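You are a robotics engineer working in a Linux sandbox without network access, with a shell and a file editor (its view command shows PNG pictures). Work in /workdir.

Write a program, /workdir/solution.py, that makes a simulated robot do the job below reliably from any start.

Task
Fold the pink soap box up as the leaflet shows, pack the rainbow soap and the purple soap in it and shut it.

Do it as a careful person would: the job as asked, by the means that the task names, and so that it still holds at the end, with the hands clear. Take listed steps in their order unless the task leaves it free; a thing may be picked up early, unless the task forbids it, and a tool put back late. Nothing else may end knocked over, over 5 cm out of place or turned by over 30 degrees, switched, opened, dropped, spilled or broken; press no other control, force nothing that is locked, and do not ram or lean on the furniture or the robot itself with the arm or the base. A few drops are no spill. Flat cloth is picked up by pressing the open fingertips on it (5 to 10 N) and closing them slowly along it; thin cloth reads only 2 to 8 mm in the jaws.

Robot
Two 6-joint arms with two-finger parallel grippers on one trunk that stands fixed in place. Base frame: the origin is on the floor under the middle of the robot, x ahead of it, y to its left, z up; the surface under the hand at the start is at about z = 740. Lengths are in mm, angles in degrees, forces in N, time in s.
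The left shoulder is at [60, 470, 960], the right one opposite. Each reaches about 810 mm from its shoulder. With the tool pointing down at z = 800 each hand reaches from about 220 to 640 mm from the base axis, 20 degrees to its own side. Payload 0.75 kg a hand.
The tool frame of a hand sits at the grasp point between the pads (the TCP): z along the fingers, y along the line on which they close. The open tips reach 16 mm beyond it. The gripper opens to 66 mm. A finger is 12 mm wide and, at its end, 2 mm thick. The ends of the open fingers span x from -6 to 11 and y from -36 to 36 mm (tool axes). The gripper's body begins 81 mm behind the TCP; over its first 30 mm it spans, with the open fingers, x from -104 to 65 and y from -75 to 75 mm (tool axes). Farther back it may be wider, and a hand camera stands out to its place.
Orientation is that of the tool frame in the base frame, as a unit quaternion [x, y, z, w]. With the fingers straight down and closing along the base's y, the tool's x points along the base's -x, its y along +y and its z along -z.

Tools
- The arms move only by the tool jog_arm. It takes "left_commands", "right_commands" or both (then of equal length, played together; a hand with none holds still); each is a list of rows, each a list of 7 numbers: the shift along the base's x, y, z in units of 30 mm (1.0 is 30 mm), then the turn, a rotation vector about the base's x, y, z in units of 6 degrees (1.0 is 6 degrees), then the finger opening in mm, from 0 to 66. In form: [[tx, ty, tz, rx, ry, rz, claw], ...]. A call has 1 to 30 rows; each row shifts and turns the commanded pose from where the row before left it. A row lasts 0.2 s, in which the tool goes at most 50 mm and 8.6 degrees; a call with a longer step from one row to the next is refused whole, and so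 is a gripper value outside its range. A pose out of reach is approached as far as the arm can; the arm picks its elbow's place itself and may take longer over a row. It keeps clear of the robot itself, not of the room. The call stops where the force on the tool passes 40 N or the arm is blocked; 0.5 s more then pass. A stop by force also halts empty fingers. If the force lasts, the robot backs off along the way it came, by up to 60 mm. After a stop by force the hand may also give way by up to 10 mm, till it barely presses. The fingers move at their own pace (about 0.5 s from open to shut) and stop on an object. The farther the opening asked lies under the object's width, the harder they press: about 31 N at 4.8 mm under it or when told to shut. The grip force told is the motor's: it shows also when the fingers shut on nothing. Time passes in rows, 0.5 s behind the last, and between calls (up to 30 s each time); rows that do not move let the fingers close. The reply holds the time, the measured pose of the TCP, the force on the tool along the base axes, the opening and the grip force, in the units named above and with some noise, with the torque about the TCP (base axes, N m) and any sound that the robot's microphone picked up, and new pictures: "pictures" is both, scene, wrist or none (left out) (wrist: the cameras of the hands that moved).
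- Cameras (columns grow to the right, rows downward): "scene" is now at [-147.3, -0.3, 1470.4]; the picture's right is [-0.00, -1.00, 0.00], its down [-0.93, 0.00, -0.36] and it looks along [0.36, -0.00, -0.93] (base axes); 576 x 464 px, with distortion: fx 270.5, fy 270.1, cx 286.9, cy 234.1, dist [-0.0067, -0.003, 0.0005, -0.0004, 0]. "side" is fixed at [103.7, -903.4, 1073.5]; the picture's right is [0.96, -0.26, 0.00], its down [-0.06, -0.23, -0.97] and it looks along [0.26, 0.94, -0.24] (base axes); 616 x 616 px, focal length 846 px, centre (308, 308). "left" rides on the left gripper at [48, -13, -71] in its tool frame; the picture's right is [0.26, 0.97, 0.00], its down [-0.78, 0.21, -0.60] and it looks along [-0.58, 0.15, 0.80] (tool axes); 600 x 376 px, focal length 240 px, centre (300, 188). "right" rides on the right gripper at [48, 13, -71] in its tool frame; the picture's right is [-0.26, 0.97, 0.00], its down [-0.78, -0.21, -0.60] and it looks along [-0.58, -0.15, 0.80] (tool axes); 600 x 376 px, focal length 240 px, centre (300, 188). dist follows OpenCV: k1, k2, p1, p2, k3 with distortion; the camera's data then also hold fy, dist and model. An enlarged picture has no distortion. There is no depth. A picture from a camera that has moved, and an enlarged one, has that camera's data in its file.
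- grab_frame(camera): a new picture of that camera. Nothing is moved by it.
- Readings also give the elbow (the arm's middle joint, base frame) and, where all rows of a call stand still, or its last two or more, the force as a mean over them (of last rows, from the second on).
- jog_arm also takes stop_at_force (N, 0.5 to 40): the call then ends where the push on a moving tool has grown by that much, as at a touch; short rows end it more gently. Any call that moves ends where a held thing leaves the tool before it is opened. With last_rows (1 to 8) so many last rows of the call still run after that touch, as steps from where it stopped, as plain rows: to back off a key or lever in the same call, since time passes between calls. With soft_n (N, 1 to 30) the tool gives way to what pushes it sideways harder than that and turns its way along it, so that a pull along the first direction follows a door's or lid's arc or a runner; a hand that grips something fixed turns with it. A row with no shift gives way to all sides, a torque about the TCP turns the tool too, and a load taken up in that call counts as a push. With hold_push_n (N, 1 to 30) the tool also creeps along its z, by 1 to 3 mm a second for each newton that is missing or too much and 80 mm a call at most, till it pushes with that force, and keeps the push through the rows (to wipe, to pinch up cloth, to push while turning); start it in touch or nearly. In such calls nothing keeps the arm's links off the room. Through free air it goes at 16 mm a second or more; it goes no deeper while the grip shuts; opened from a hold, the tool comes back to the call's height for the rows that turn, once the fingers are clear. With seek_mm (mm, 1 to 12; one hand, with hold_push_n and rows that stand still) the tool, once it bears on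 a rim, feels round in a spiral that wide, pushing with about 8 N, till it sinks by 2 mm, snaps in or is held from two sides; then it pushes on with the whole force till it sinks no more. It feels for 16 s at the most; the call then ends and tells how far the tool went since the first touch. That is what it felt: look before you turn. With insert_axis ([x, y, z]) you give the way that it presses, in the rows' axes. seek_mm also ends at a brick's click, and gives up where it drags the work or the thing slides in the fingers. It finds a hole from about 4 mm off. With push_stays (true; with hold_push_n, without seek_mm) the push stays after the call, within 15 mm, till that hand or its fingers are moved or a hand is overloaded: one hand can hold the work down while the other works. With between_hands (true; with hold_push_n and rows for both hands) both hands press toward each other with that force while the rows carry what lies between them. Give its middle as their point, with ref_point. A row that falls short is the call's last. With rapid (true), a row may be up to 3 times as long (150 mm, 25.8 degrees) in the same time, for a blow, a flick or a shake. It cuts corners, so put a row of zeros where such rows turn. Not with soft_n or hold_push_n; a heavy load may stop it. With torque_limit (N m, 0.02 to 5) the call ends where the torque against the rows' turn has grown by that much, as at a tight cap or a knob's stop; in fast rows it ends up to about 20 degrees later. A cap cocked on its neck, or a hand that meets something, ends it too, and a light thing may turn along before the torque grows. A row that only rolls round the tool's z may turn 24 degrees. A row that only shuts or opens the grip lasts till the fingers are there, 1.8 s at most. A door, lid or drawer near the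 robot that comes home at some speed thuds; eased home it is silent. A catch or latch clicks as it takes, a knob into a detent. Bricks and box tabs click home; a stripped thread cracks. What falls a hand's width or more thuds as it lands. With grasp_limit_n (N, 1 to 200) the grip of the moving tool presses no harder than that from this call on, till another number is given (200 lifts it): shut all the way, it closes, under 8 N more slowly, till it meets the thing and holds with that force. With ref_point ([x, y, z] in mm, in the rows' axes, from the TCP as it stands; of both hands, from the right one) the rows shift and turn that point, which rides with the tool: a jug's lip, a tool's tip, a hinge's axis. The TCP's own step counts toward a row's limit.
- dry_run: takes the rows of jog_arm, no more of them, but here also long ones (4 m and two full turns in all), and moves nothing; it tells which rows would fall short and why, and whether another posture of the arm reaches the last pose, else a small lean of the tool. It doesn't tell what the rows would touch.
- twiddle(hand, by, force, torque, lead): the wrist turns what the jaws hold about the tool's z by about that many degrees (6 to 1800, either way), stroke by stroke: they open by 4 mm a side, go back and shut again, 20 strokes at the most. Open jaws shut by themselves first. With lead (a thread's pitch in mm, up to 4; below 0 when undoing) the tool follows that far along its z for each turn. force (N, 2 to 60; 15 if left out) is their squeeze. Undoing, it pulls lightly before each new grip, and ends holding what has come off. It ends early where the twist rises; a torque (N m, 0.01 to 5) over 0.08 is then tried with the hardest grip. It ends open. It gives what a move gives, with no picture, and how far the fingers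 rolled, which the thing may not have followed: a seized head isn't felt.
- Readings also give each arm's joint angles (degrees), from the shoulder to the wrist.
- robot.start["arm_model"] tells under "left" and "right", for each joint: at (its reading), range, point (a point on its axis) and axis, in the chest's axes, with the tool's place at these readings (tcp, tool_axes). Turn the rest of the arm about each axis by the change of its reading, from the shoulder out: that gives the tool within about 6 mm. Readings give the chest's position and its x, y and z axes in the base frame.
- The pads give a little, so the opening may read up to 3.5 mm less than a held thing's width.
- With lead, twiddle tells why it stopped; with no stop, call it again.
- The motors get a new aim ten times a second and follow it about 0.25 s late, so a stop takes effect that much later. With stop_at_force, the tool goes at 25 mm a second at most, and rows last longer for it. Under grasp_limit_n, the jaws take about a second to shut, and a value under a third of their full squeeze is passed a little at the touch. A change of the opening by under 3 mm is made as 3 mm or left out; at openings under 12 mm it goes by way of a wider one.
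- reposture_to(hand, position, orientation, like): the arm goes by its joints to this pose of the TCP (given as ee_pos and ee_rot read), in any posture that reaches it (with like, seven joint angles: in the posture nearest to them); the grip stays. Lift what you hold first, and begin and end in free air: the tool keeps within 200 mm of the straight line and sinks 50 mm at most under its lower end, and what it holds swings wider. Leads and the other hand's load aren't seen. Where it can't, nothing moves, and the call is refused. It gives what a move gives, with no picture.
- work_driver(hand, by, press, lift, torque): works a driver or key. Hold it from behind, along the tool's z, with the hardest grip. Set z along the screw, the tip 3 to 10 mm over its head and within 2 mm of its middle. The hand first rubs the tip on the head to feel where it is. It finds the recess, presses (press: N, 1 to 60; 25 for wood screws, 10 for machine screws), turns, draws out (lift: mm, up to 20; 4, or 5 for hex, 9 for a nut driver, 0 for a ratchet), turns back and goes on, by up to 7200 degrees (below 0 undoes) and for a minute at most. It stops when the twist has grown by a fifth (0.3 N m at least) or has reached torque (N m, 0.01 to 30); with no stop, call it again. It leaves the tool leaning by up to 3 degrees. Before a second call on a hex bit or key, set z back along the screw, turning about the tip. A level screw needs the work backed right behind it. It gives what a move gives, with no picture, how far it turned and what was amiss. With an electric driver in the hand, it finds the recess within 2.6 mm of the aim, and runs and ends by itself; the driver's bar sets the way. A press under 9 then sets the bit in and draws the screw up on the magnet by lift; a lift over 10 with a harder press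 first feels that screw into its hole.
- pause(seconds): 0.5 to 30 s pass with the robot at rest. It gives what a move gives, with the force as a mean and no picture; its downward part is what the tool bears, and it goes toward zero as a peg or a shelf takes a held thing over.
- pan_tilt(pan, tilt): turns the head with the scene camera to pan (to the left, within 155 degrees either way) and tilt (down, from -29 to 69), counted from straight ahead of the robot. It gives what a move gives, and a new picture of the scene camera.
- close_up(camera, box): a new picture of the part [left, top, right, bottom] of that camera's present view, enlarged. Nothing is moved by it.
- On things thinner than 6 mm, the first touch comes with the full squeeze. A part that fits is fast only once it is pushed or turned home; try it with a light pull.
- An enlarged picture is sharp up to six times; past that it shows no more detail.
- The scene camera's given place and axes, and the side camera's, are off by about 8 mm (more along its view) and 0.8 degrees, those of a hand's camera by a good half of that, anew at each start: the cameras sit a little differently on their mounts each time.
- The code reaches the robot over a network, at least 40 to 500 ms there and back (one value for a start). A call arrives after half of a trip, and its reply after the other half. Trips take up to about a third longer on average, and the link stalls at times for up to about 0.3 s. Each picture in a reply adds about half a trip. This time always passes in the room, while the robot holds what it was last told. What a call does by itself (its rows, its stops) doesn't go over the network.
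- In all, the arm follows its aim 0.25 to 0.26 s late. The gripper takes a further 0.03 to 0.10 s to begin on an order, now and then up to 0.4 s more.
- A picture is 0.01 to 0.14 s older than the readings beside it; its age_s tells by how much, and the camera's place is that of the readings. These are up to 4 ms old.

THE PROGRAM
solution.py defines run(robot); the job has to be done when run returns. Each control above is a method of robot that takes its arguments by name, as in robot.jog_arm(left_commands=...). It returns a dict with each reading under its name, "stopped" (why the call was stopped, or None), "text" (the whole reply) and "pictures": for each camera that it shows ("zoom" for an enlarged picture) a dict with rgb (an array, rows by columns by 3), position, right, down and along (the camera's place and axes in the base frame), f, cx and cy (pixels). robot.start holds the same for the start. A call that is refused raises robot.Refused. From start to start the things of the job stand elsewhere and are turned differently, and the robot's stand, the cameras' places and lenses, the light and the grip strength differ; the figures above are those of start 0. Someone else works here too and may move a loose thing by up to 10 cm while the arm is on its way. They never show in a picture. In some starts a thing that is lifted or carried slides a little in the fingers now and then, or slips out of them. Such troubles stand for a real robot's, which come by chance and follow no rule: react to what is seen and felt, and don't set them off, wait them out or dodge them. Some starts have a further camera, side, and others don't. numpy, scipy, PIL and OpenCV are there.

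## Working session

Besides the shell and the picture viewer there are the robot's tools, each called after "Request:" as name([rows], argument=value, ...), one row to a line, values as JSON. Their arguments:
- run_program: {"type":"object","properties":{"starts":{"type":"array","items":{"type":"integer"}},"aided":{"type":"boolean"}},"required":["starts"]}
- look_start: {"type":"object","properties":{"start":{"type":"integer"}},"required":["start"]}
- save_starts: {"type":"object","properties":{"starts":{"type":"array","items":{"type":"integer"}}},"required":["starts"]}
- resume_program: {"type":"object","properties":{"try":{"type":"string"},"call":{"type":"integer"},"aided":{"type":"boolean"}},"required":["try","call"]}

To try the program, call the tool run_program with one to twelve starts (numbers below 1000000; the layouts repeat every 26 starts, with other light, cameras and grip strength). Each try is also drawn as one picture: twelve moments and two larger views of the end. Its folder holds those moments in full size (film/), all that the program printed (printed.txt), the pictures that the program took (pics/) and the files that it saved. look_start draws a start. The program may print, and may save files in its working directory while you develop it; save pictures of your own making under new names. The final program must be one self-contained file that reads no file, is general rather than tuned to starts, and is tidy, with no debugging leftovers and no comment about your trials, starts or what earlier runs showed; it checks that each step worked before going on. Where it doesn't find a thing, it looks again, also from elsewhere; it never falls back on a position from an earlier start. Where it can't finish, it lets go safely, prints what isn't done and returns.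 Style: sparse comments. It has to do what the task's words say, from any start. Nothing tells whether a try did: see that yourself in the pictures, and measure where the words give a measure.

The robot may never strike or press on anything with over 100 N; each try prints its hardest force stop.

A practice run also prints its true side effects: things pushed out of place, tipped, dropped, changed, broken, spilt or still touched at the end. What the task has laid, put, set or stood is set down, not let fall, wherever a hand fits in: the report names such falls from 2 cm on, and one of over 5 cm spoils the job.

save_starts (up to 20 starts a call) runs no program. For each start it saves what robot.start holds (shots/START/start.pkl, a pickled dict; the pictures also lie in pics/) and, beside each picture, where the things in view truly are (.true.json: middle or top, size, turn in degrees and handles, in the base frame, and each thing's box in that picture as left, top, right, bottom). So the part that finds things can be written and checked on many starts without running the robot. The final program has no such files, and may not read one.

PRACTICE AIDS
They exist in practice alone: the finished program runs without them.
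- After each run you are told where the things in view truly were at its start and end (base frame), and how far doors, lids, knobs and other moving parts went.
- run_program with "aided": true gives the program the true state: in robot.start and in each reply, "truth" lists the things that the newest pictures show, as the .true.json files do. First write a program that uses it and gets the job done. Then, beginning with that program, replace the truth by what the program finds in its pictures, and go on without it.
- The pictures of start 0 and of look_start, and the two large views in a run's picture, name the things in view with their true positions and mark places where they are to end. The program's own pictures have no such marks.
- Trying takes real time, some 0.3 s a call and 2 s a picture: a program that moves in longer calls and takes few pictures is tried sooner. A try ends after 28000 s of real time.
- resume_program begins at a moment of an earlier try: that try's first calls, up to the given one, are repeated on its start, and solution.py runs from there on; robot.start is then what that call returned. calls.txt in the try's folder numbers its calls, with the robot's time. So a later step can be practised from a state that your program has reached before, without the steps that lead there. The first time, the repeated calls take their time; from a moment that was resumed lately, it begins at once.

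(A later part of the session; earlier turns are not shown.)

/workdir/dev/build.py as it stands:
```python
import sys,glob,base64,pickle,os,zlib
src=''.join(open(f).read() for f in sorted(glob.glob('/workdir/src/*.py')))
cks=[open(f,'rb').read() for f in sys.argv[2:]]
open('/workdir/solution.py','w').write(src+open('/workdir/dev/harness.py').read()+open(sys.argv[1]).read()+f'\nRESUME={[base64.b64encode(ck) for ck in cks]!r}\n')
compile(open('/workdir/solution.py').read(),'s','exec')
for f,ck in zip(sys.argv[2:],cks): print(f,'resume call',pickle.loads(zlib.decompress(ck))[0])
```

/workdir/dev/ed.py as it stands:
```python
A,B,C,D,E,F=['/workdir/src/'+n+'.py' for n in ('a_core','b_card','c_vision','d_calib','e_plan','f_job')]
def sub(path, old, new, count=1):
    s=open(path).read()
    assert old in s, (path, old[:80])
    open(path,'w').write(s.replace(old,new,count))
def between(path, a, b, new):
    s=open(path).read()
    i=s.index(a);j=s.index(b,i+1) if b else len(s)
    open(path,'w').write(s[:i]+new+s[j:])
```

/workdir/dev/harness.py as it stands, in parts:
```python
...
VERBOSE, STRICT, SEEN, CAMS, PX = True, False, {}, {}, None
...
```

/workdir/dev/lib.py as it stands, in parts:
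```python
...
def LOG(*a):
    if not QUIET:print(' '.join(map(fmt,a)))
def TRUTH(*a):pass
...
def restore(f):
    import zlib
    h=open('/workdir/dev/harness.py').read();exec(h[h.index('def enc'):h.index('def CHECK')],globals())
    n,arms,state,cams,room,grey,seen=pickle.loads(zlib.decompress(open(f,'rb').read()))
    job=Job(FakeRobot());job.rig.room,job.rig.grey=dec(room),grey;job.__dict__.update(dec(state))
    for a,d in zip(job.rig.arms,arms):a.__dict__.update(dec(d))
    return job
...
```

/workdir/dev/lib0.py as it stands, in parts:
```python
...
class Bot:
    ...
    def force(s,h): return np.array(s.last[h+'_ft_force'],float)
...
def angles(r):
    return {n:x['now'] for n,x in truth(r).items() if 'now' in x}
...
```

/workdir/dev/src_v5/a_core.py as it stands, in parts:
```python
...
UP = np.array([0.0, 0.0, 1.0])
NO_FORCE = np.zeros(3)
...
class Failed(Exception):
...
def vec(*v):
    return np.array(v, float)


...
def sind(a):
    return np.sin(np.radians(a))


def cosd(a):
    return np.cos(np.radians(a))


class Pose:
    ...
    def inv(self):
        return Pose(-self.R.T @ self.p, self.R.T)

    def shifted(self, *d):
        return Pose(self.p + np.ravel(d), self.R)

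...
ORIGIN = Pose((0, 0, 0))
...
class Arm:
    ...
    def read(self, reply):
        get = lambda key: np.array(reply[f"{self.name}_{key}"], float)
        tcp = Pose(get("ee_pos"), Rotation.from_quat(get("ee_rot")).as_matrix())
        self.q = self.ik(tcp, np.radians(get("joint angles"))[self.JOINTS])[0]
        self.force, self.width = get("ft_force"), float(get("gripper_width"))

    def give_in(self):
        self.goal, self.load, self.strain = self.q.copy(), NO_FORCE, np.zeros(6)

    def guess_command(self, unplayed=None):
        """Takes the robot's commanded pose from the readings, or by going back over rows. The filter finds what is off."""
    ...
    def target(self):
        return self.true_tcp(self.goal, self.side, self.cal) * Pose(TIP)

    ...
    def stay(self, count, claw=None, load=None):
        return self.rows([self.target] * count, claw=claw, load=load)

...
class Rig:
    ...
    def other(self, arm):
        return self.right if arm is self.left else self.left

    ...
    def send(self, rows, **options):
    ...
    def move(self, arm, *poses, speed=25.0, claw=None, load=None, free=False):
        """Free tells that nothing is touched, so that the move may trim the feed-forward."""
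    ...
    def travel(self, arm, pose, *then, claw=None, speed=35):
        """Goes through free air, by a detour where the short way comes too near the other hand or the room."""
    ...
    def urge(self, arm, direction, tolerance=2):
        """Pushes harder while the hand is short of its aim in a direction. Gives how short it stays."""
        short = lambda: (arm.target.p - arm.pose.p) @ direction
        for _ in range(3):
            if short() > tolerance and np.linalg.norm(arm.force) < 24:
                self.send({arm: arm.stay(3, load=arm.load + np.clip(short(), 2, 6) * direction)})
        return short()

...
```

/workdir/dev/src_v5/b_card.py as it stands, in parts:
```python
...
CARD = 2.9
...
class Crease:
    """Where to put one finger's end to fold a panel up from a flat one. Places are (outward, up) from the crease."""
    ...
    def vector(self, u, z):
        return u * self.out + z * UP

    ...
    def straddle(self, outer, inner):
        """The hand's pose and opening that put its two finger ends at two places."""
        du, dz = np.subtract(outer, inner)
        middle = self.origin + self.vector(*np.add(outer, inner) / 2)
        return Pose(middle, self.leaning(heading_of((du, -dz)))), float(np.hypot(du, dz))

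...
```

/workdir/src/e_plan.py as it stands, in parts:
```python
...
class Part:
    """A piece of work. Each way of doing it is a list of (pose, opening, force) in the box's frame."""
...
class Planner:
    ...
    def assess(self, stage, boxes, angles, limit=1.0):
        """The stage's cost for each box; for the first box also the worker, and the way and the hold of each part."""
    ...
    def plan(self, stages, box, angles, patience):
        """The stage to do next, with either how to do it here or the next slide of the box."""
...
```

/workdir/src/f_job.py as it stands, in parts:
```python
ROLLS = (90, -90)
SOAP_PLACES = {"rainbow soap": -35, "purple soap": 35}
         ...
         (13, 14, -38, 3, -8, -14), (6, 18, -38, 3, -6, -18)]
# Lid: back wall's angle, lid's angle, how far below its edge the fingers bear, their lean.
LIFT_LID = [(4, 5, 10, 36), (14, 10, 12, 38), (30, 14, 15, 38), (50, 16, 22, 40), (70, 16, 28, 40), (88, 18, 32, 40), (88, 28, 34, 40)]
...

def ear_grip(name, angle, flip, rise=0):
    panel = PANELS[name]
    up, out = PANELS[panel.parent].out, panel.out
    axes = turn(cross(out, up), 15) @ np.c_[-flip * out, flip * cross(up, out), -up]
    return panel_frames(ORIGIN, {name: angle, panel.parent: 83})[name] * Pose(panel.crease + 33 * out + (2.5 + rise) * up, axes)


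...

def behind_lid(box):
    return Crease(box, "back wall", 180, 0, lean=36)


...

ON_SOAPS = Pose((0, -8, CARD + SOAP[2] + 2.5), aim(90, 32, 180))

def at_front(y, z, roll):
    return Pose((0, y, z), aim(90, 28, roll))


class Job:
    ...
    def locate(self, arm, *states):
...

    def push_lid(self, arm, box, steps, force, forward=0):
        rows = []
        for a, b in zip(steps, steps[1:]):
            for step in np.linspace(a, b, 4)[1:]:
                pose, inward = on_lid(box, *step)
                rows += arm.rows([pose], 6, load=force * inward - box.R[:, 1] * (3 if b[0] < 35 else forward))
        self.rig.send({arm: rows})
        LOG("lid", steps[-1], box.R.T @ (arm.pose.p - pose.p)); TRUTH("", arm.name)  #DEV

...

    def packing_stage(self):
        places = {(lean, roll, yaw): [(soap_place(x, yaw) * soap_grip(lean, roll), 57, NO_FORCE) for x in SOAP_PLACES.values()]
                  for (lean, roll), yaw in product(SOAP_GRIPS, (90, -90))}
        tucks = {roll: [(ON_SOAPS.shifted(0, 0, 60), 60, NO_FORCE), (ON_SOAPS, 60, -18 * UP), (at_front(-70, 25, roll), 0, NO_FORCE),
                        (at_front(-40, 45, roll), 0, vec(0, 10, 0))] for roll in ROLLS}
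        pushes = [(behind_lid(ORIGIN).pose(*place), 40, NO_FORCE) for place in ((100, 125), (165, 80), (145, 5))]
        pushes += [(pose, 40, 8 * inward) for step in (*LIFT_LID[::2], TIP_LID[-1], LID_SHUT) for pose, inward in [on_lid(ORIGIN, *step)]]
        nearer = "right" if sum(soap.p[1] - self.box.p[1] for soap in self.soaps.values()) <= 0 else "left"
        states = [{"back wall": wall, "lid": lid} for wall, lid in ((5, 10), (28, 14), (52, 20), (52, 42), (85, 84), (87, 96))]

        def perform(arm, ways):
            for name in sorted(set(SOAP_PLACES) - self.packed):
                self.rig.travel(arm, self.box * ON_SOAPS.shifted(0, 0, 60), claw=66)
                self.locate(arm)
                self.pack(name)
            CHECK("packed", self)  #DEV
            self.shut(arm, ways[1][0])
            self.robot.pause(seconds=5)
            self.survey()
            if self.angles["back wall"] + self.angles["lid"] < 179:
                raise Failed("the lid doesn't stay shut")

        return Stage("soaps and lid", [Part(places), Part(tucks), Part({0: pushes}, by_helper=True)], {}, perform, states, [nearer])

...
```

View /workdir/dev/m.png

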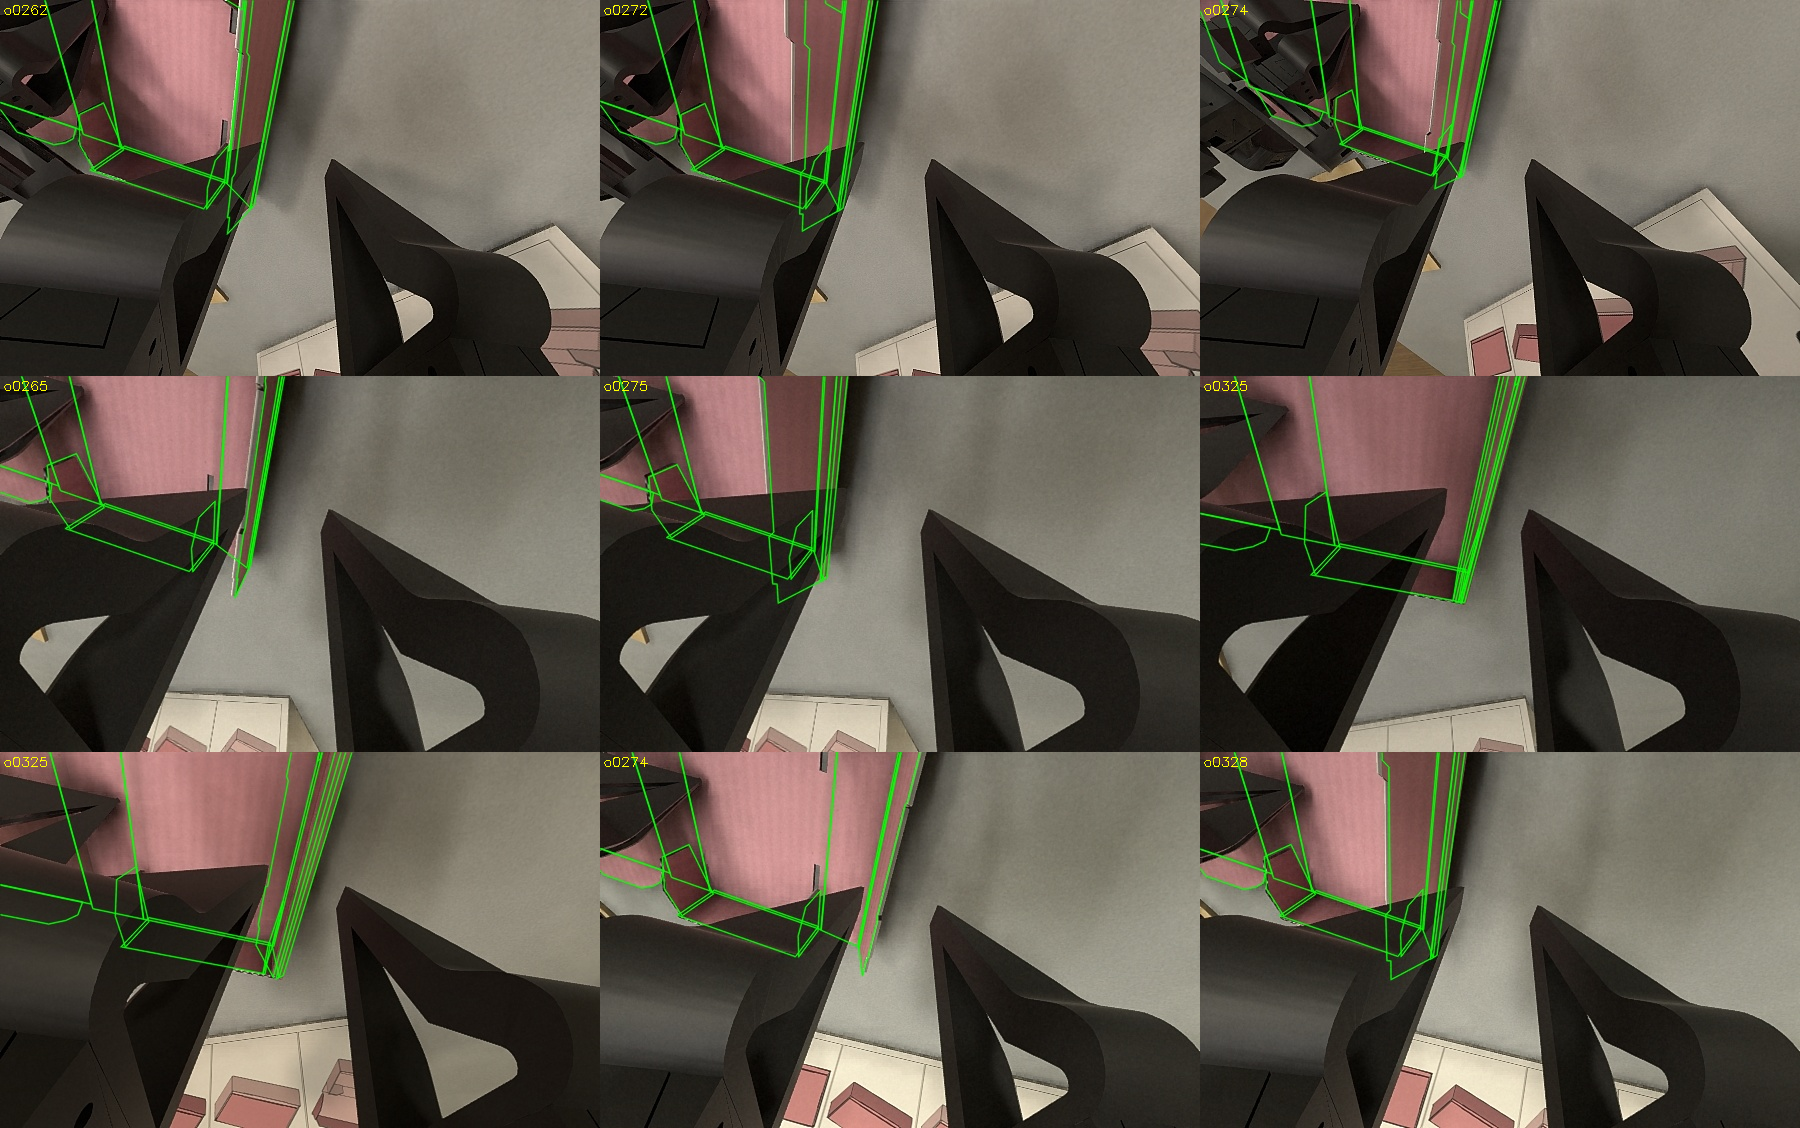

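```bash
cd /workdir && cp -r src dev/src_v6 && python3 - <<'E'
exec(open('dev/ed.py').read())
between(F,'# Lid: back wall','def ear_grip','''# Lid: back wall's angle, lid's angle, how far below its edge the leading finger bears, the hand's lean.
LIFT_LID = [(4, 5, 10, 36), (14, 10, 12, 38), (30, 14, 15, 38), (50, 16, 22, 38), (70, 16, 28, 38), (88, 18, 32, 38), (88, 28, 34, 38)]
TIP_LID = [(88, 28, 34, 38), (89, 46, 40, 38), (89, 56, 40, 38), (89, 63, 38, 38)]
LID_IN, LID_SHUT = (89, 78, 38, 30), (89, 91, 36, 22)
# Tucking: way (y, z) of the fingers whose flank takes the flap's edge along, and their force.
TUCK = [(-59, 59, 1, 0), (-54, 54, 3, -2), (-48, 50, 4, -2), (-42, 47, 5, -1)]


''')
between(F,'def behind_lid','ON_SOAPS =','''def behind_lid(box, roll):
    return Crease(box, "back wall", roll, 0, lean=36)


def on_lid(crease, wall, lid, below, lean):
    """One finger bears on the lid and the other hangs behind the back wall. Gives pose, opening and the direction into the lid."""
    along, outside = vec(cosd(wall + lid), sind(wall + lid)), vec(sind(wall + lid), -cosd(wall + lid))
    edge = vec(0, CARD / 2) + 36.1 * vec(cosd(wall), sind(wall)) + 94 * along + CARD / 2 * outside
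    across, flank = vec(cosd(lean), -sind(lean)), vec(sind(lean - 24), cosd(lean - 24))
    end = edge - below * (flank if flank @ outside < 0 else along) + 2 * across * (across @ outside > 0)
    return *crease.straddle(end + np.clip(end[1] - 12, 0.01, 64 * sind(lean)) / sind(lean) * across, end), crease.vector(*-outside)


''')
sub(F,"np.clip(end[1] - 12, 0.01, 64 * sind(lean)) / sind(lean) * across","np.clip((end[1] - 12) / sind(lean), 0.01, 64) * across")
between(F,'    def push_lid','    def packing_stage','''    def push_lid(self, arm, crease, steps, force):
        rows = []
        for a, b in zip(steps, steps[1:]):
            for step in np.linspace(a, b, 5)[1:]:
                pose, opening, inward = on_lid(crease, *step)
                rows += arm.rows([pose], 6, opening, force * inward - 3 * crease.out * (b[0] < 35))
        self.rig.send({arm: rows})
        LOG("lid", steps[-1], self.box.R.T @ (arm.pose.p - pose.p), arm.width); TRUTH("", arm.name)  #DEV

    def raise_lid(self, front, back, roll, back_roll):
        """The back hand pushes the lid over, while the front hand holds the box down and then keeps it from sliding."""
        rig = self.rig
        rig.travel(front, self.box * ON_SOAPS.shifted(0, 0, 60), claw=60)
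        self.locate(front)
        box = self.box
        rig.move(front, box * ON_SOAPS.shifted(0, 0, 15), free=True)
        rig.send({front: front.rows([box * ON_SOAPS], 4) + front.stay(4, load=-18 * UP)})
        self.locate(back)
        crease, self.box = behind_lid(self.box, back_roll), box
        rig.move(back, crease.pose(165, 80), crease.pose(158, 14), claw=0, free=True)
        rig.move(back, crease.pose(145, 4), crease.pose(129, 4), speed=4, load=crease.vector(-1, 0))
        self.push_lid(back, crease, LIFT_LID, 3)
        rig.send({front: front.stay(3, load=NO_FORCE) + front.rows([front.target.shifted(0, 0, 8), Pose(box((0, -60, 55)), front.target.R)], 8)})
        rig.move(front, box * at_front(-72, 50, roll), box * at_front(-68, 25, roll), speed=10, claw=0, free=True)
        rig.move(front, box * at_front(-55, 25, roll), speed=4)
        self.push_lid(back, crease, TIP_LID, 4)
        return crease

    def tuck(self, front, back, crease, roll):
        """The front hand bends the flap in past the wall, and the back hand lowers the lid."""
        rig, rearward = self.rig, self.box.R[:, 1]
        at = lambda y, z: self.box * at_front(y, z, roll)
        rig.move(front, at(-66, 28), speed=6)
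        for further in (0, 3, 6):
            rig.move(front, at(-69, 65), speed=6, free=True)
            rig.move(front, at(-65, 61), speed=3, free=True)
            for y, z, push, lift in TUCK:
                rig.move(front, at(y + further * (y > -45), z), speed=3, load=push * rearward + lift * UP)
                LOG("tuck", self.box.inv()(front.pose.p)[1:], self.box.R.T @ (back.pose.p - back.target.p)); TRUTH("", front.name)  #DEV
            rig.urge(front, rearward, 1)
            rig.move(front, load=front.load + 4 * UP)
            LOG("urged", self.box.inv()(front.pose.p)[1:]); TRUTH("", front.name)  #DEV
            self.push_lid(back, crease, [TIP_LID[-1], LID_IN], 12)
            short = rig.urge(back, -UP, 3)
            LOG("sink", short, self.box.inv()(front.pose.p)[1:], back.force); TRUTH("", front.name)  #DEV
            if short > 4:
                self.push_lid(back, crease, [LID_IN, TIP_LID[-1]], 3)
            rig.move(front, at(-50, 50), at(-66, 52), speed=5, load=NO_FORCE)
            LOG("off", self.box.R.T @ (back.pose.p - back.target.p)); TRUTH("", front.name)  #DEV
            if short <= 4:
                return
        raise Failed("the flap doesn't go in")

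    def shut(self, front, roll, back_roll):
        rig, back = self.rig, self.rig.other(front)
        rig.travel(back, behind_lid(self.box, back_roll).pose(90, 125) * ASIDE, claw=64)
        if self.angles["back wall"] + self.angles["lid"] < 160:
            crease = self.raise_lid(front, back, roll, back_roll)
            self.tuck(front, back, crease, roll)
            rig.move(front, self.box * at_front(-110, 90, roll))
        else:
            self.locate(back)
            crease = behind_lid(self.box, back_roll)
            rig.move(back, on_lid(crease, *LID_IN)[0].shifted(crease.vector(12, 30)), free=True)
        self.push_lid(back, crease, [LID_IN, LID_SHUT], 12)
        short = rig.urge(back, -UP, 0)
        LOG("pressed", short, back.force); TRUTH("", front.name)  #DEV
        self.robot.pause(seconds=5)
        rig.move(back, back.target.shifted(crease.vector(6, 10)), back.target.shifted(crease.vector(20, 80)), speed=8, load=NO_FORCE)
        if short > 5:
            raise Failed("the lid doesn't go down")

''')
between(F,'        pushes = [(behind_lid(ORIGIN)','        nearer =','''        pushes = {}
        for roll in ROLLS:
            crease = behind_lid(ORIGIN, roll)
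            pushes[roll] = [(crease.pose(90, 125) * ASIDE, 64, NO_FORCE), (crease.pose(165, 80), 0, NO_FORCE), (crease.pose(145, 4), 0, NO_FORCE)]
            for step in (*LIFT_LID[::2], TIP_LID[-1], LID_SHUT):
                pose, opening, inward = on_lid(crease, *step)
                pushes[roll].append((pose, opening, 8 * inward))
''')
sub(F,"self.shut(arm, ways[1][0])","self.shut(arm, ways[1][0], ways[2][0])")
sub(F,"Part({0: pushes}, by_helper=True)","Part(pushes, by_helper=True)")
sub(F,"ON_SOAPS = Pose(","ASIDE = Pose((-50, 0, 0))  # brings the end of the box out from behind the fingers\nON_SOAPS = Pose(")
E
cat > dev/t15.py <<'E'
exec(open('dev/lib.py').read())
c=behind_lid(ORIGIN,90)
for s in LIFT_LID+TIP_LID[1:]+[LID_IN,LID_SHUT]:
    p,o,i=on_lid(c,*s);print(s,round(o,1),(p((0,o/2,0))-c.origin)[1:],(p((0,-o/2,0))-c.origin)[1:])
job=restore('runs/085_start12/ck_lid_flap.pkl')
st=job.packing_stage();here=vec(*job.box.p[:2],job.box.yaw)
print(here,job.planner.assess(st,here[None],job.angles,1.3))
job.planner.plan([st],job.box,job.angles,-1)
E
python3 dev/t15.py; grep "do soaps" runs/085_start*/log.txt | awk -F: '!s[$1]++' | cut -c1-150
```

```text
(4, 5, 10, 36) 0.0 [128.6   6.3] [128.6   6.3]
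(14, 10, 12, 38) 36.1 [120.2  34.2] [148.6  12. ]
(30, 14, 15, 38) 64.0 [97.8 68. ] [148.3  28.6]
(50, 16, 22, 38) 64.0 [59.  91.8] [109.4  52.4]
(70, 16, 28, 38) 64.0 [20.  99.9] [70.4 60.5]
(88, 18, 32, 38) 64.0 [-12.9  96.3] [37.6 56.9]
(88, 28, 34, 38) 64.0 [-22.2  90.9] [28.3 51.5]
(89, 46, 40, 38) 64.0 [-35.   75.5] [15.5 36.1]
(89, 56, 40, 38) 64.0 [-42.8  69.7] [ 7.7 30.3]
(89, 63, 38, 38) 64.0 [-48.1  65.1] [ 2.3 25.7]
(89, 78, 38, 30) 64.0 [-53.6  51.6] [ 1.8 19.6]
(89, 91, 36, 22) 64.0 [-57.4  39. ] [ 2. 15.]
[380.   36.7  -4.1] (array([0.2]), (<__main__.Arm object at 0x7f6d2e3a0f50>, [((27, 0, 90), None), (90, None), (-90, None)]))
plan soaps and lid here 0.21 there [360.   60.   -4.1] 0.21 0.15
runs/085_start0/log.txt:#598 do soaps and lid [403.6  15.7  -1.9] 0.24 right [[[27 180 90] None] [90 None] [0 None]]
runs/085_start12/log.txt:#464 do soaps and lid [380.   36.7  -4.1] 0.20 right [[[27 0 90] None] [90 None] [0 None]]
runs/085_start13/log.txt:#487 do soaps and lid [341.7  61.4   0.1] 0.22 right [[[27 0 90] None] [90 None] [0 None]]
runs/085_start16/log.txt:#541 do soaps and lid [321.5  97.8  -3.8] 0.44 right [[[27 0 90] None] [90 None] [0 None]]
runs/085_start18/log.txt:#470 do soaps and lid [341.8  81.3  -4.6] 0.27 right [[[27 0 90] None] [90 None] [0 None]]
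runs/085_start25/log.txt:#464 do soaps and lid [381.9  38.1  -2.9] 0.19 right [[[27 180 90] None] [90 None] [0 None]]
runs/085_start5/log.txt:#451 do soaps and lid [363.4  61.7  -3.8] 0.21 right [[[27 180 90] None] [90 None] [0 None]]
runs/085_start7/log.txt:#471 do soaps and lid [381.6  40.2  -2.8] 0.19 right [[[27 180 90] None] [90 None] [0 None]]
```

```bash
cd /workdir && cat > dev/shut3.py <<'E'
STRICT=True
def experiment(job):
    for a in job.rig.arms:
        a.read(PX.start); a.give_in(); a.guess_command(); a.claw=a.width
    job.packed=set(SOAP_PLACES)
    TWEAK(job)
    try:
        job.shut(job.rig.right,90,-90)
        PX.pause(seconds=5)
    finally:
        TRUTH("final","left"); LOG({short(n):v for n,v in SEEN.items() if isinstance(n,str)})
def TWEAK(job): pass
E
python3 dev/build.py dev/shut3.py runs/085_start12/ck_lid_flap.pkl; sed -n 488,492p runs/085_start12/calls.txt
```

```text
runs/085_start12/ck_lid_flap.pkl resume call 464
488 1051.2 s jog_arm
489 1054.4 s jog_arm
490 1054.6 s grab_frame
491 1059.5 s jog_arm
492 1060.7 s jog_arm
```

Request:
resume_program(try="runs/085_start12", call=490, aided=true)

```text
start 12: the program ran to its end; ended at 1148 s after 75 calls; force stops 0; side effects: soap box lid is still touched; picture: runs/086_start12/film.png
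truly, at the start (base frame, mm): pink soap box middle [365.0, 243.0, 741.0], turned 172.0 degrees; rainbow soap middle [546.0, -178.0, 758.0], turned 67.0 degrees; pink soap box inside top [365.0, 241.0, 743.0], turned 172.0 degrees; purple soap middle [460.0, -134.0, 758.0], turned 60.0 degrees; pink soap box lid flap middle [337.0, 50.0, 741.0], turned to 0.0 degrees (shut 90.0, open 0.0); soap board middle [503.0, -156.0, 743.0], turned 63.0 degrees; pink soap box lid middle [346.0, 110.0, 741.0], turned to -0.0 degrees (shut 90.0, open 0.0); pink soap box back wall middle [355.0, 174.0, 741.0], turned to -0.0 degrees (shut 90.0, open 0.0); pink soap box left lid wing middle [439.0, 94.0, 741.0], turned to 0.0 degrees (shut 90.0, open 0.0); pink soap box front wall middle [375.0, 312.0, 741.0], turned to -0.0 degrees (shut 90.0, open 0.0); pink soap box right side middle [262.0, 258.0, 741.0], turned to 0.0 degrees (shut 90.0, open 0.0); pink soap box right back ear middle [252.0, 190.0, 741.0], turned to 0.0 degrees (shut 90.0, open 0.0); pink soap box right lid wing middle [252.0, 121.0, 741.0], turned to 0.0 degrees (shut 90.0, open 0.0); pink soap box left side middle [469.0, 228.0, 741.0], turned to 0.0 degrees (shut 90.0, open 0.0); pink soap box left back ear middle [459.0, 160.0, 741.0], turned to 0.0 degrees (shut 90.0, open 0.0); pink soap box wall top middle [378.0, 333.0, 741.0], turned to -0.0 degrees (shut 90.0, open 0.0)
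truly, at the end (base frame, mm): pink soap box middle [382.0, 17.0, 741.0], turned -4.0 degrees; rainbow soap middle [346.0, 11.0, 755.0], turned 93.0 degrees; pink soap box inside top [382.0, 18.0, 743.0], turned -4.0 degrees; purple soap middle [416.0, 7.0, 755.0], turned 79.0 degrees; pink soap box lid middle [386.0, 70.0, 783.0], turned to 122.1 degrees (shut 90.0, open 0.0); pink soap box wall top middle [379.0, -32.0, 778.0], turned to 82.3 degrees (shut 90.0, open 0.0); pink soap box inner wall middle [379.0, -28.0, 761.0], turned to 96.5 degrees (shut 90.0, open 0.0); pink soap box front wall middle [379.0, -35.0, 760.0], turned to 89.2 degrees (shut 90.0, open 0.0); pink soap box back wall middle [387.0, 86.0, 746.0], turned to 13.5 degrees (shut 90.0, open 0.0); pink soap box lid flap middle [383.0, 23.0, 813.0], turned to 50.9 degrees (shut 90.0, open 0.0); pink soap box left lid wing middle [313.0, 67.0, 778.0], turned to 136.6 degrees (shut 90.0, open 0.0); pink soap box left front ear middle [315.0, -28.0, 759.0], turned to 89.4 degrees (shut 90.0, open 0.0); pink soap box right lid wing middle [458.0, 57.0, 778.0], turned to 136.3 degrees (shut 90.0, open 0.0); pink soap box right front ear middle [443.0, -36.0, 759.0], turned to 89.4 degrees (shut 90.0, open 0.0); pink soap box left back ear middle [315.0, 57.0, 759.0], turned to 124.4 degrees (shut 90.0, open 0.0); pink soap box right back ear middle [454.0, 48.0, 759.0], turned to 124.8 degrees (shut 90.0, open 0.0)
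truly, parts that move: pink soap box lid flap turns from 90 (shut) to 0 (open) degrees: 0 at the start, 0 to 104.1 on the way, 50.9 at the end; pink soap box lid turns from 90 (shut) to 0 (open) degrees: -0 at the start, -0.2 to 137.3 on the way, 122.1 at the end; pink soap box back wall turns from 90 (shut) to 0 (open) degrees: -0 at the start, -0.2 to 42.8 on the way, 13.5 at the end; pink soap box left lid wing turns from 90 (shut) to 0 (open) degrees: 0 at the start, 0 to 172 on the way, 136.6 at the end; pink soap box front wall turns from 90 (shut) to 0 (open) degrees: -0 at the start, -0.1 to 90.8 on the way, 89.2 at the end; pink soap box right side turns from 90 (shut) to 0 (open) degrees: 0 at the start, 0 to 140.9 on the way, 92 at the end; pink soap box right back ear turns from 90 (shut) to 0 (open) degrees: 0 at the start, -14.1 to 144.7 on the way, 124.8 at the end; pink soap box right lid wing turns from 90 (shut) to 0 (open) degrees: 0 at the start, -0.1 to 172 on the way, 136.3 at the end
EXC ['measuring', 'left side', 'right side', 'front wall', 'right lid wing', 'left lid wing', 'lid flap']
```

```bash
cd /workdir; cut -c1-200 runs/086_start12/log.txt | head -24; ls runs/086_start12/pics | grep png | tail -32 | tr '\n' ' '
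```

```text
#466 LAG right [2.6 2.6 9.7]
#467 locate right [[75 0.99] [76 0.99]] [3.4 2.2] {}  |  err [ 5.3 -4.1 -0.1] at [378.  43.  -4.   0.]
#470 locate left [[93 1.00] [92 1.00]] [-1.4  3.2] {}  |  {BW:2.8} err [ 4.  -0.9 -0.2]
#474 lid [88 28 34 38] [ 0.9 -3.5  4.3] 64.1 |  {LID:85.5 BW:42.4 RLW:121 LLW:123 RS:92.0 RBE:107}
#479 lid [89 63 38 38] [5.7 3.6 6.7] 64.1 |  {FW:90.7 LID:121 BW:34.5 RLW:170 LLW:172 RBE:108 LBE:105} at [383.  36.  -4.   0.]
#484 tuck [-57.4  58.8] [ 3.3 -2.9  1.9] |  {LID:123 FW:89.2 BW:18.5 RLW:156 LLW:158 RBE:109 LBE:106} at [378.  23.  -5.   0.]
#486 tuck [-51.6  52.9] [ 3.3 -3.2  1.9] | 
#488 tuck [-44.2  50.4] [ 3.4 -3.4  1.8] | 
#490 tuck [-37.4  48.8] [ 3.4 -3.7  1.8] | 
#492 urged [-34.2  52.2] |  at [378.  21.  -6.   0.]
#494 lid [89 78 38 30] [ 4.7 -0.7  7.3] 64.4 |  {LID:131 LF:53.2 BW:13.9 RLW:157 RBE:125 LBE:124} at [380.  21.  -5.   0.]
#495 sink 7.3 [-37.   50.2] [-6.9 15.6 25.7] | 
#497 lid [89 63 38 38] [ 2.4 -0.9  1. ] 64.1 |  {LID:120 LF:59.2 BW:20.6 LLW:142 RLW:142}
#499 off [ 2.2 -0.5  1.4] | 
#503 tuck [-57.7  60. ] [ 1.7 -0.2  2. ] |  {LID:119 LLW:140 RLW:140}
#505 tuck [-50.9  53.6] [ 1.9 -0.3  2.3] | 
#507 tuck [-43.6  51. ] [ 1.8 -0.4  2.4] |  {BW:21.6}
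#509 tuck [-32.9  49.7] [ 1.8 -0.3  2.8] |  {LID:118 LLW:139 RLW:139}
#511 urged [-32.1  50. ] | 
#513 lid [89 78 38 30] [5.4 3.9 5. ] 63.8 |  {LF:32.1 LID:134 BW:7.8 LLW:156 RLW:156} at [383.  19.  -5.   0.]
#514 sink 5.0 [-35.4  49.3] [-8.5 19.  25.5] | 
#516 lid [89 63 38 38] [ 2.7 -0.6  1.1] 64.1 |  {LID:122 LF:55.3 BW:17.5 LLW:140 RLW:140} at [381.  19.  -4.   0.]
#518 off [ 1.8 -0.2  1.6] |  {LID:121 LF:53.2 LLW:139 RLW:139}
#522 tuck [-57.2  59.9] [ 1.5 -0.2  2.3] |  {LID:120 BW:18.8 LLW:138 RLW:138}
545_right.png 548_left.png 553_left.png 559_left.png 564_right.png 566_right.png 568_right.png 570_right.png 572_right.png 574_left.png 575_right.png 577_left.png 579_right.png 583_right.png 585_right.png 587_right.png 589_right.png 591_right.png 593_left.png 594_right.png 596_left.png 598_right.png 602_right.png 604_right.png 606_right.png 608_right.png 610_right.png 612_left.png 613_right.png 615_left.png 617_right.png 618_left.png 
```

```bash
cd /workdir && python3 - <<'E'
exec(open('dev/ed.py').read())
between(F,'LIFT_LID = [','LID_IN, LID_SHUT','''LIFT_LID = [(4, 9, 18, 36), (14, 10, 17, 38), (30, 10, 15, 38), (50, 10, 13, 38), (70, 10, 12, 38), (90, 12, 12, 38), (89, 20, 38, 38)]
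TIP_LID = [(89, 20, 38, 38), (89, 34, 38, 38), (89, 48, 38, 38), (89, 63, 38, 38)]
''')
sub(F,"crease.pose(129, 4), speed=4, load=crease.vector(-1, 0))","crease.pose(125, 4), speed=4, load=crease.vector(-3, 0))")
E
python3 dev/t15.py | head -13
cat >> dev/shut3.py <<'E'
def TWEAK(job):
    whole=job.push_lid
    job.push_lid=lambda arm,crease,steps,force:[whole(arm,crease,[a,b],force) for a,b in zip(steps,steps[1:])]
E
python3 dev/build.py dev/shut3.py runs/085_start12/ck_lid_flap.pkl
```

```text
(4, 9, 18, 36) 0.0 [125.8   4.9] [125.8   4.9]
(14, 10, 17, 38) 28.2 [119.   29.4] [141.2  12. ]
(30, 10, 15, 38) 64.0 [102.2  63. ] [152.6  23.6]
(50, 10, 13, 38) 64.0 [69.9 95.9] [120.3  56.5]
(70, 10, 12, 38) 64.0 [ 29.6 114.6] [80.  75.2]
(90, 12, 12, 38) 64.0 [-14.1 116.8] [36.4 77.4]
(89, 20, 38, 38) 64.0 [-14.7  89.7] [35.8 50.3]
(89, 34, 38, 38) 64.0 [-27.1  84.1] [23.4 44.7]
(89, 48, 38, 38) 64.0 [-37.8  75.6] [12.7 36.2]
(89, 63, 38, 38) 64.0 [-48.1  65.1] [ 2.3 25.7]
(89, 78, 38, 30) 64.0 [-53.6  51.6] [ 1.8 19.6]
(89, 91, 36, 22) 64.0 [-57.4  39. ] [ 2. 15.]
[380.   36.7  -4.1] (array([0.2]), (<__main__.Arm object at 0x7f17bdf08f50>, [((27, 0, 90), None), (90, None), (-90, None)]))
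runs/085_start12/ck_lid_flap.pkl resume call 464
```

Request:
resume_program(try="runs/085_start12", call=490, aided=true)

```text
start 12: the program ran to its end; ended at 1137 s after 55 calls; force stops 0; side effects: soap box lid is still touched; picture: runs/087_start12/film.png
truly, at the start (base frame, mm): pink soap box middle [365.0, 243.0, 741.0], turned 172.0 degrees; rainbow soap middle [546.0, -178.0, 758.0], turned 67.0 degrees; pink soap box inside top [365.0, 241.0, 743.0], turned 172.0 degrees; purple soap middle [460.0, -134.0, 758.0], turned 60.0 degrees; pink soap box lid flap middle [337.0, 50.0, 741.0], turned to 0.0 degrees (shut 90.0, open 0.0); soap board middle [503.0, -156.0, 743.0], turned 63.0 degrees; pink soap box lid middle [346.0, 110.0, 741.0], turned to -0.0 degrees (shut 90.0, open 0.0); pink soap box back wall middle [355.0, 174.0, 741.0], turned to -0.0 degrees (shut 90.0, open 0.0); pink soap box left lid wing middle [439.0, 94.0, 741.0], turned to 0.0 degrees (shut 90.0, open 0.0); pink soap box front wall middle [375.0, 312.0, 741.0], turned to -0.0 degrees (shut 90.0, open 0.0); pink soap box right side middle [262.0, 258.0, 741.0], turned to 0.0 degrees (shut 90.0, open 0.0); pink soap box right back ear middle [252.0, 190.0, 741.0], turned to 0.0 degrees (shut 90.0, open 0.0); pink soap box right lid wing middle [252.0, 121.0, 741.0], turned to 0.0 degrees (shut 90.0, open 0.0); pink soap box left side middle [469.0, 228.0, 741.0], turned to 0.0 degrees (shut 90.0, open 0.0); pink soap box left back ear middle [459.0, 160.0, 741.0], turned to 0.0 degrees (shut 90.0, open 0.0); pink soap box wall top middle [378.0, 333.0, 741.0], turned to -0.0 degrees (shut 90.0, open 0.0)
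truly, at the end (base frame, mm): pink soap box middle [367.0, -25.0, 741.0], turned 8.0 degrees; rainbow soap middle [332.0, -28.0, 755.0], turned 98.0 degrees; pink soap box inside top [367.0, -23.0, 743.0], turned 8.0 degrees; purple soap middle [400.0, -19.0, 755.0], turned 97.0 degrees; pink soap box lid flap middle [359.0, 37.0, 875.0], turned to 60.7 degrees (shut 90.0, open 0.0); pink soap box wall top middle [374.0, -73.0, 778.0], turned to 81.9 degrees (shut 90.0, open 0.0); pink soap box lid middle [358.0, 44.0, 821.0], turned to 17.6 degrees (shut 90.0, open 0.0); pink soap box right lid wing middle [438.0, 43.0, 825.0], turned to 100.7 degrees (shut 90.0, open 0.0); pink soap box inner wall middle [373.0, -69.0, 761.0], turned to 96.8 degrees (shut 90.0, open 0.0); pink soap box front wall middle [374.0, -76.0, 760.0], turned to 89.2 degrees (shut 90.0, open 0.0); pink soap box back wall middle [359.0, 33.0, 758.0], turned to 67.2 degrees (shut 90.0, open 0.0); pink soap box right back ear middle [426.0, 33.0, 760.0], turned to 86.9 degrees (shut 90.0, open 0.0); pink soap box left side middle [281.0, -37.0, 760.0], turned to 88.3 degrees (shut 90.0, open 0.0); pink soap box left lid wing middle [280.0, 21.0, 825.0], turned to 100.5 degrees (shut 90.0, open 0.0); pink soap box right side middle [453.0, -13.0, 760.0], turned to 88.1 degrees (shut 90.0, open 0.0); pink soap box left back ear middle [295.0, 15.0, 760.0], turned to 87.0 degrees (shut 90.0, open 0.0)
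truly, parts that move: pink soap box lid flap turns from 90 (shut) to 0 (open) degrees: 0 at the start, 0 to 66.3 on the way, 60.7 at the end; pink soap box lid turns from 90 (shut) to 0 (open) degrees: -0 at the start, -0 to 31.7 on the way, 17.6 at the end; pink soap box back wall turns from 90 (shut) to 0 (open) degrees: -0 at the start, -0 to 90.2 on the way, 67.2 at the end; pink soap box left lid wing turns from 90 (shut) to 0 (open) degrees: 0 at the start, 0 to 100.6 on the way, 100.5 at the end; pink soap box front wall turns from 90 (shut) to 0 (open) degrees: -0 at the start, -0 to 89.2 on the way, 89.2 at the end; pink soap box right side turns from 90 (shut) to 0 (open) degrees: 0 at the start, 0 to 88.1 on the way, 88.1 at the end; pink soap box right back ear turns from 90 (shut) to 0 (open) degrees: 0 at the start, 0 to 89.6 on the way, 86.9 at the end; pink soap box right lid wing turns from 90 (shut) to 0 (open) degrees: 0 at the start, 0 to 100.7 on the way, 100.7 at the end
```

```bash
cd /workdir; cut -c1-200 runs/087_start12/log.txt | head -44
```

```text
#466 LAG right [2.2 1.9 9.6]
#467 locate right [[83 1.00] [79 1.00]] [3.4 1.8] {}  |  {BW:2.8} err [ 5.4 -4.4 -0.2] at [378.  43.  -4.   0.]
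#470 locate left [[99 1.00] [100 1.00]] [-1.5  3.5] {}  |  err [ 3.9 -1.  -0.2]
#473 lid [14 10 17 38] [ 1.5 -5.5  3.2] 27.5 |  {LF:62.1 LID:20.2 BW:8.3}
#475 lid [30 10 15 38] [-0.6 -6.3  2.5] 63.8 |  {LF:60.9 LID:30.0 BW:16.7}
#477 lid [50 10 13 38] [-1.3 -3.3  2.2] 63.8 |  {LID:31.7 BW:34.4}
#479 lid [70 10 12 38] [-1.  -3.3  1.3] 64.1 |  {BW:56.2}
#481 lid [90 12 12 38] [-1.1 -2.6 -1.2] 64.1 |  {LID:30.4 BW:77.8 RBE:88.1 LBE:88.2}
#483 lid [89 20 38 38] [-1.9 -3.3  0.2] 64.1 |  {LID:27.1 BW:86.0 RBE:89.0}
#488 lid [89 34 38 38] [-3.5 -3.6 -1.6] 64.1 |  {LID:19.2 BW:72.9 RBE:87.5} at [373.   0.  -3.   0.]
#490 lid [89 48 38 38] [-2.9 -1.6 -3.1] 64.1 |  {BW:80.4 RBE:88.4}
#492 lid [89 63 38 38] [-2.1 -0.4 -4. ] 64.1 |  {BW:90.2 RBE:89.6 LBE:89.6}
#497 tuck [-57.7  59.6] [-1.8 -2.4 -4.4] |  {BW:82.3 RBE:88.6 LBE:88.6} at [367. -13.   5.   0.]
#499 tuck [-51.5  52.4] [-1.7 -2.6 -4.4] | 
#501 tuck [-44.6  50.4] [-1.6 -2.8 -4.4] | 
#503 tuck [-36.5  48.9] [-1.6 -2.9 -4.5] | 
#505 urged [-33.7  51.7] | 
#507 lid [89 78 38 30] [ -8.    3.3 -14.5] 64.1 |  {LID:17.3 BW:71.0 RBE:87.3 LBE:87.4} at [367. -25.   8.   0.]
#508 sink -14.5 [-33.2  52. ] [-5.7  4.1  1.8] | 
#510 off [ -7.8   2.9 -15. ] | 
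#513 lid [89 91 36 22] [ -6.6   6.6 -14.2] 63.8 |  {BW:76.5 LID:18.6}
#514 pressed -14.2 [-6.9  5.5  3.4] | 
#519 final {LID:17.6 BW:67.2}
#519 {LS:88.0 LBE:87.4 LFE:89.4 RS:88.2 RFE:89.4 RBE:87.3 IW:97.2 WT:81.4 FW:89.2 RLW:101 LLW:101 LF:60.9 BW:67.2 LID:17.6 T:1006}
#519 end t 1137 real 119
```

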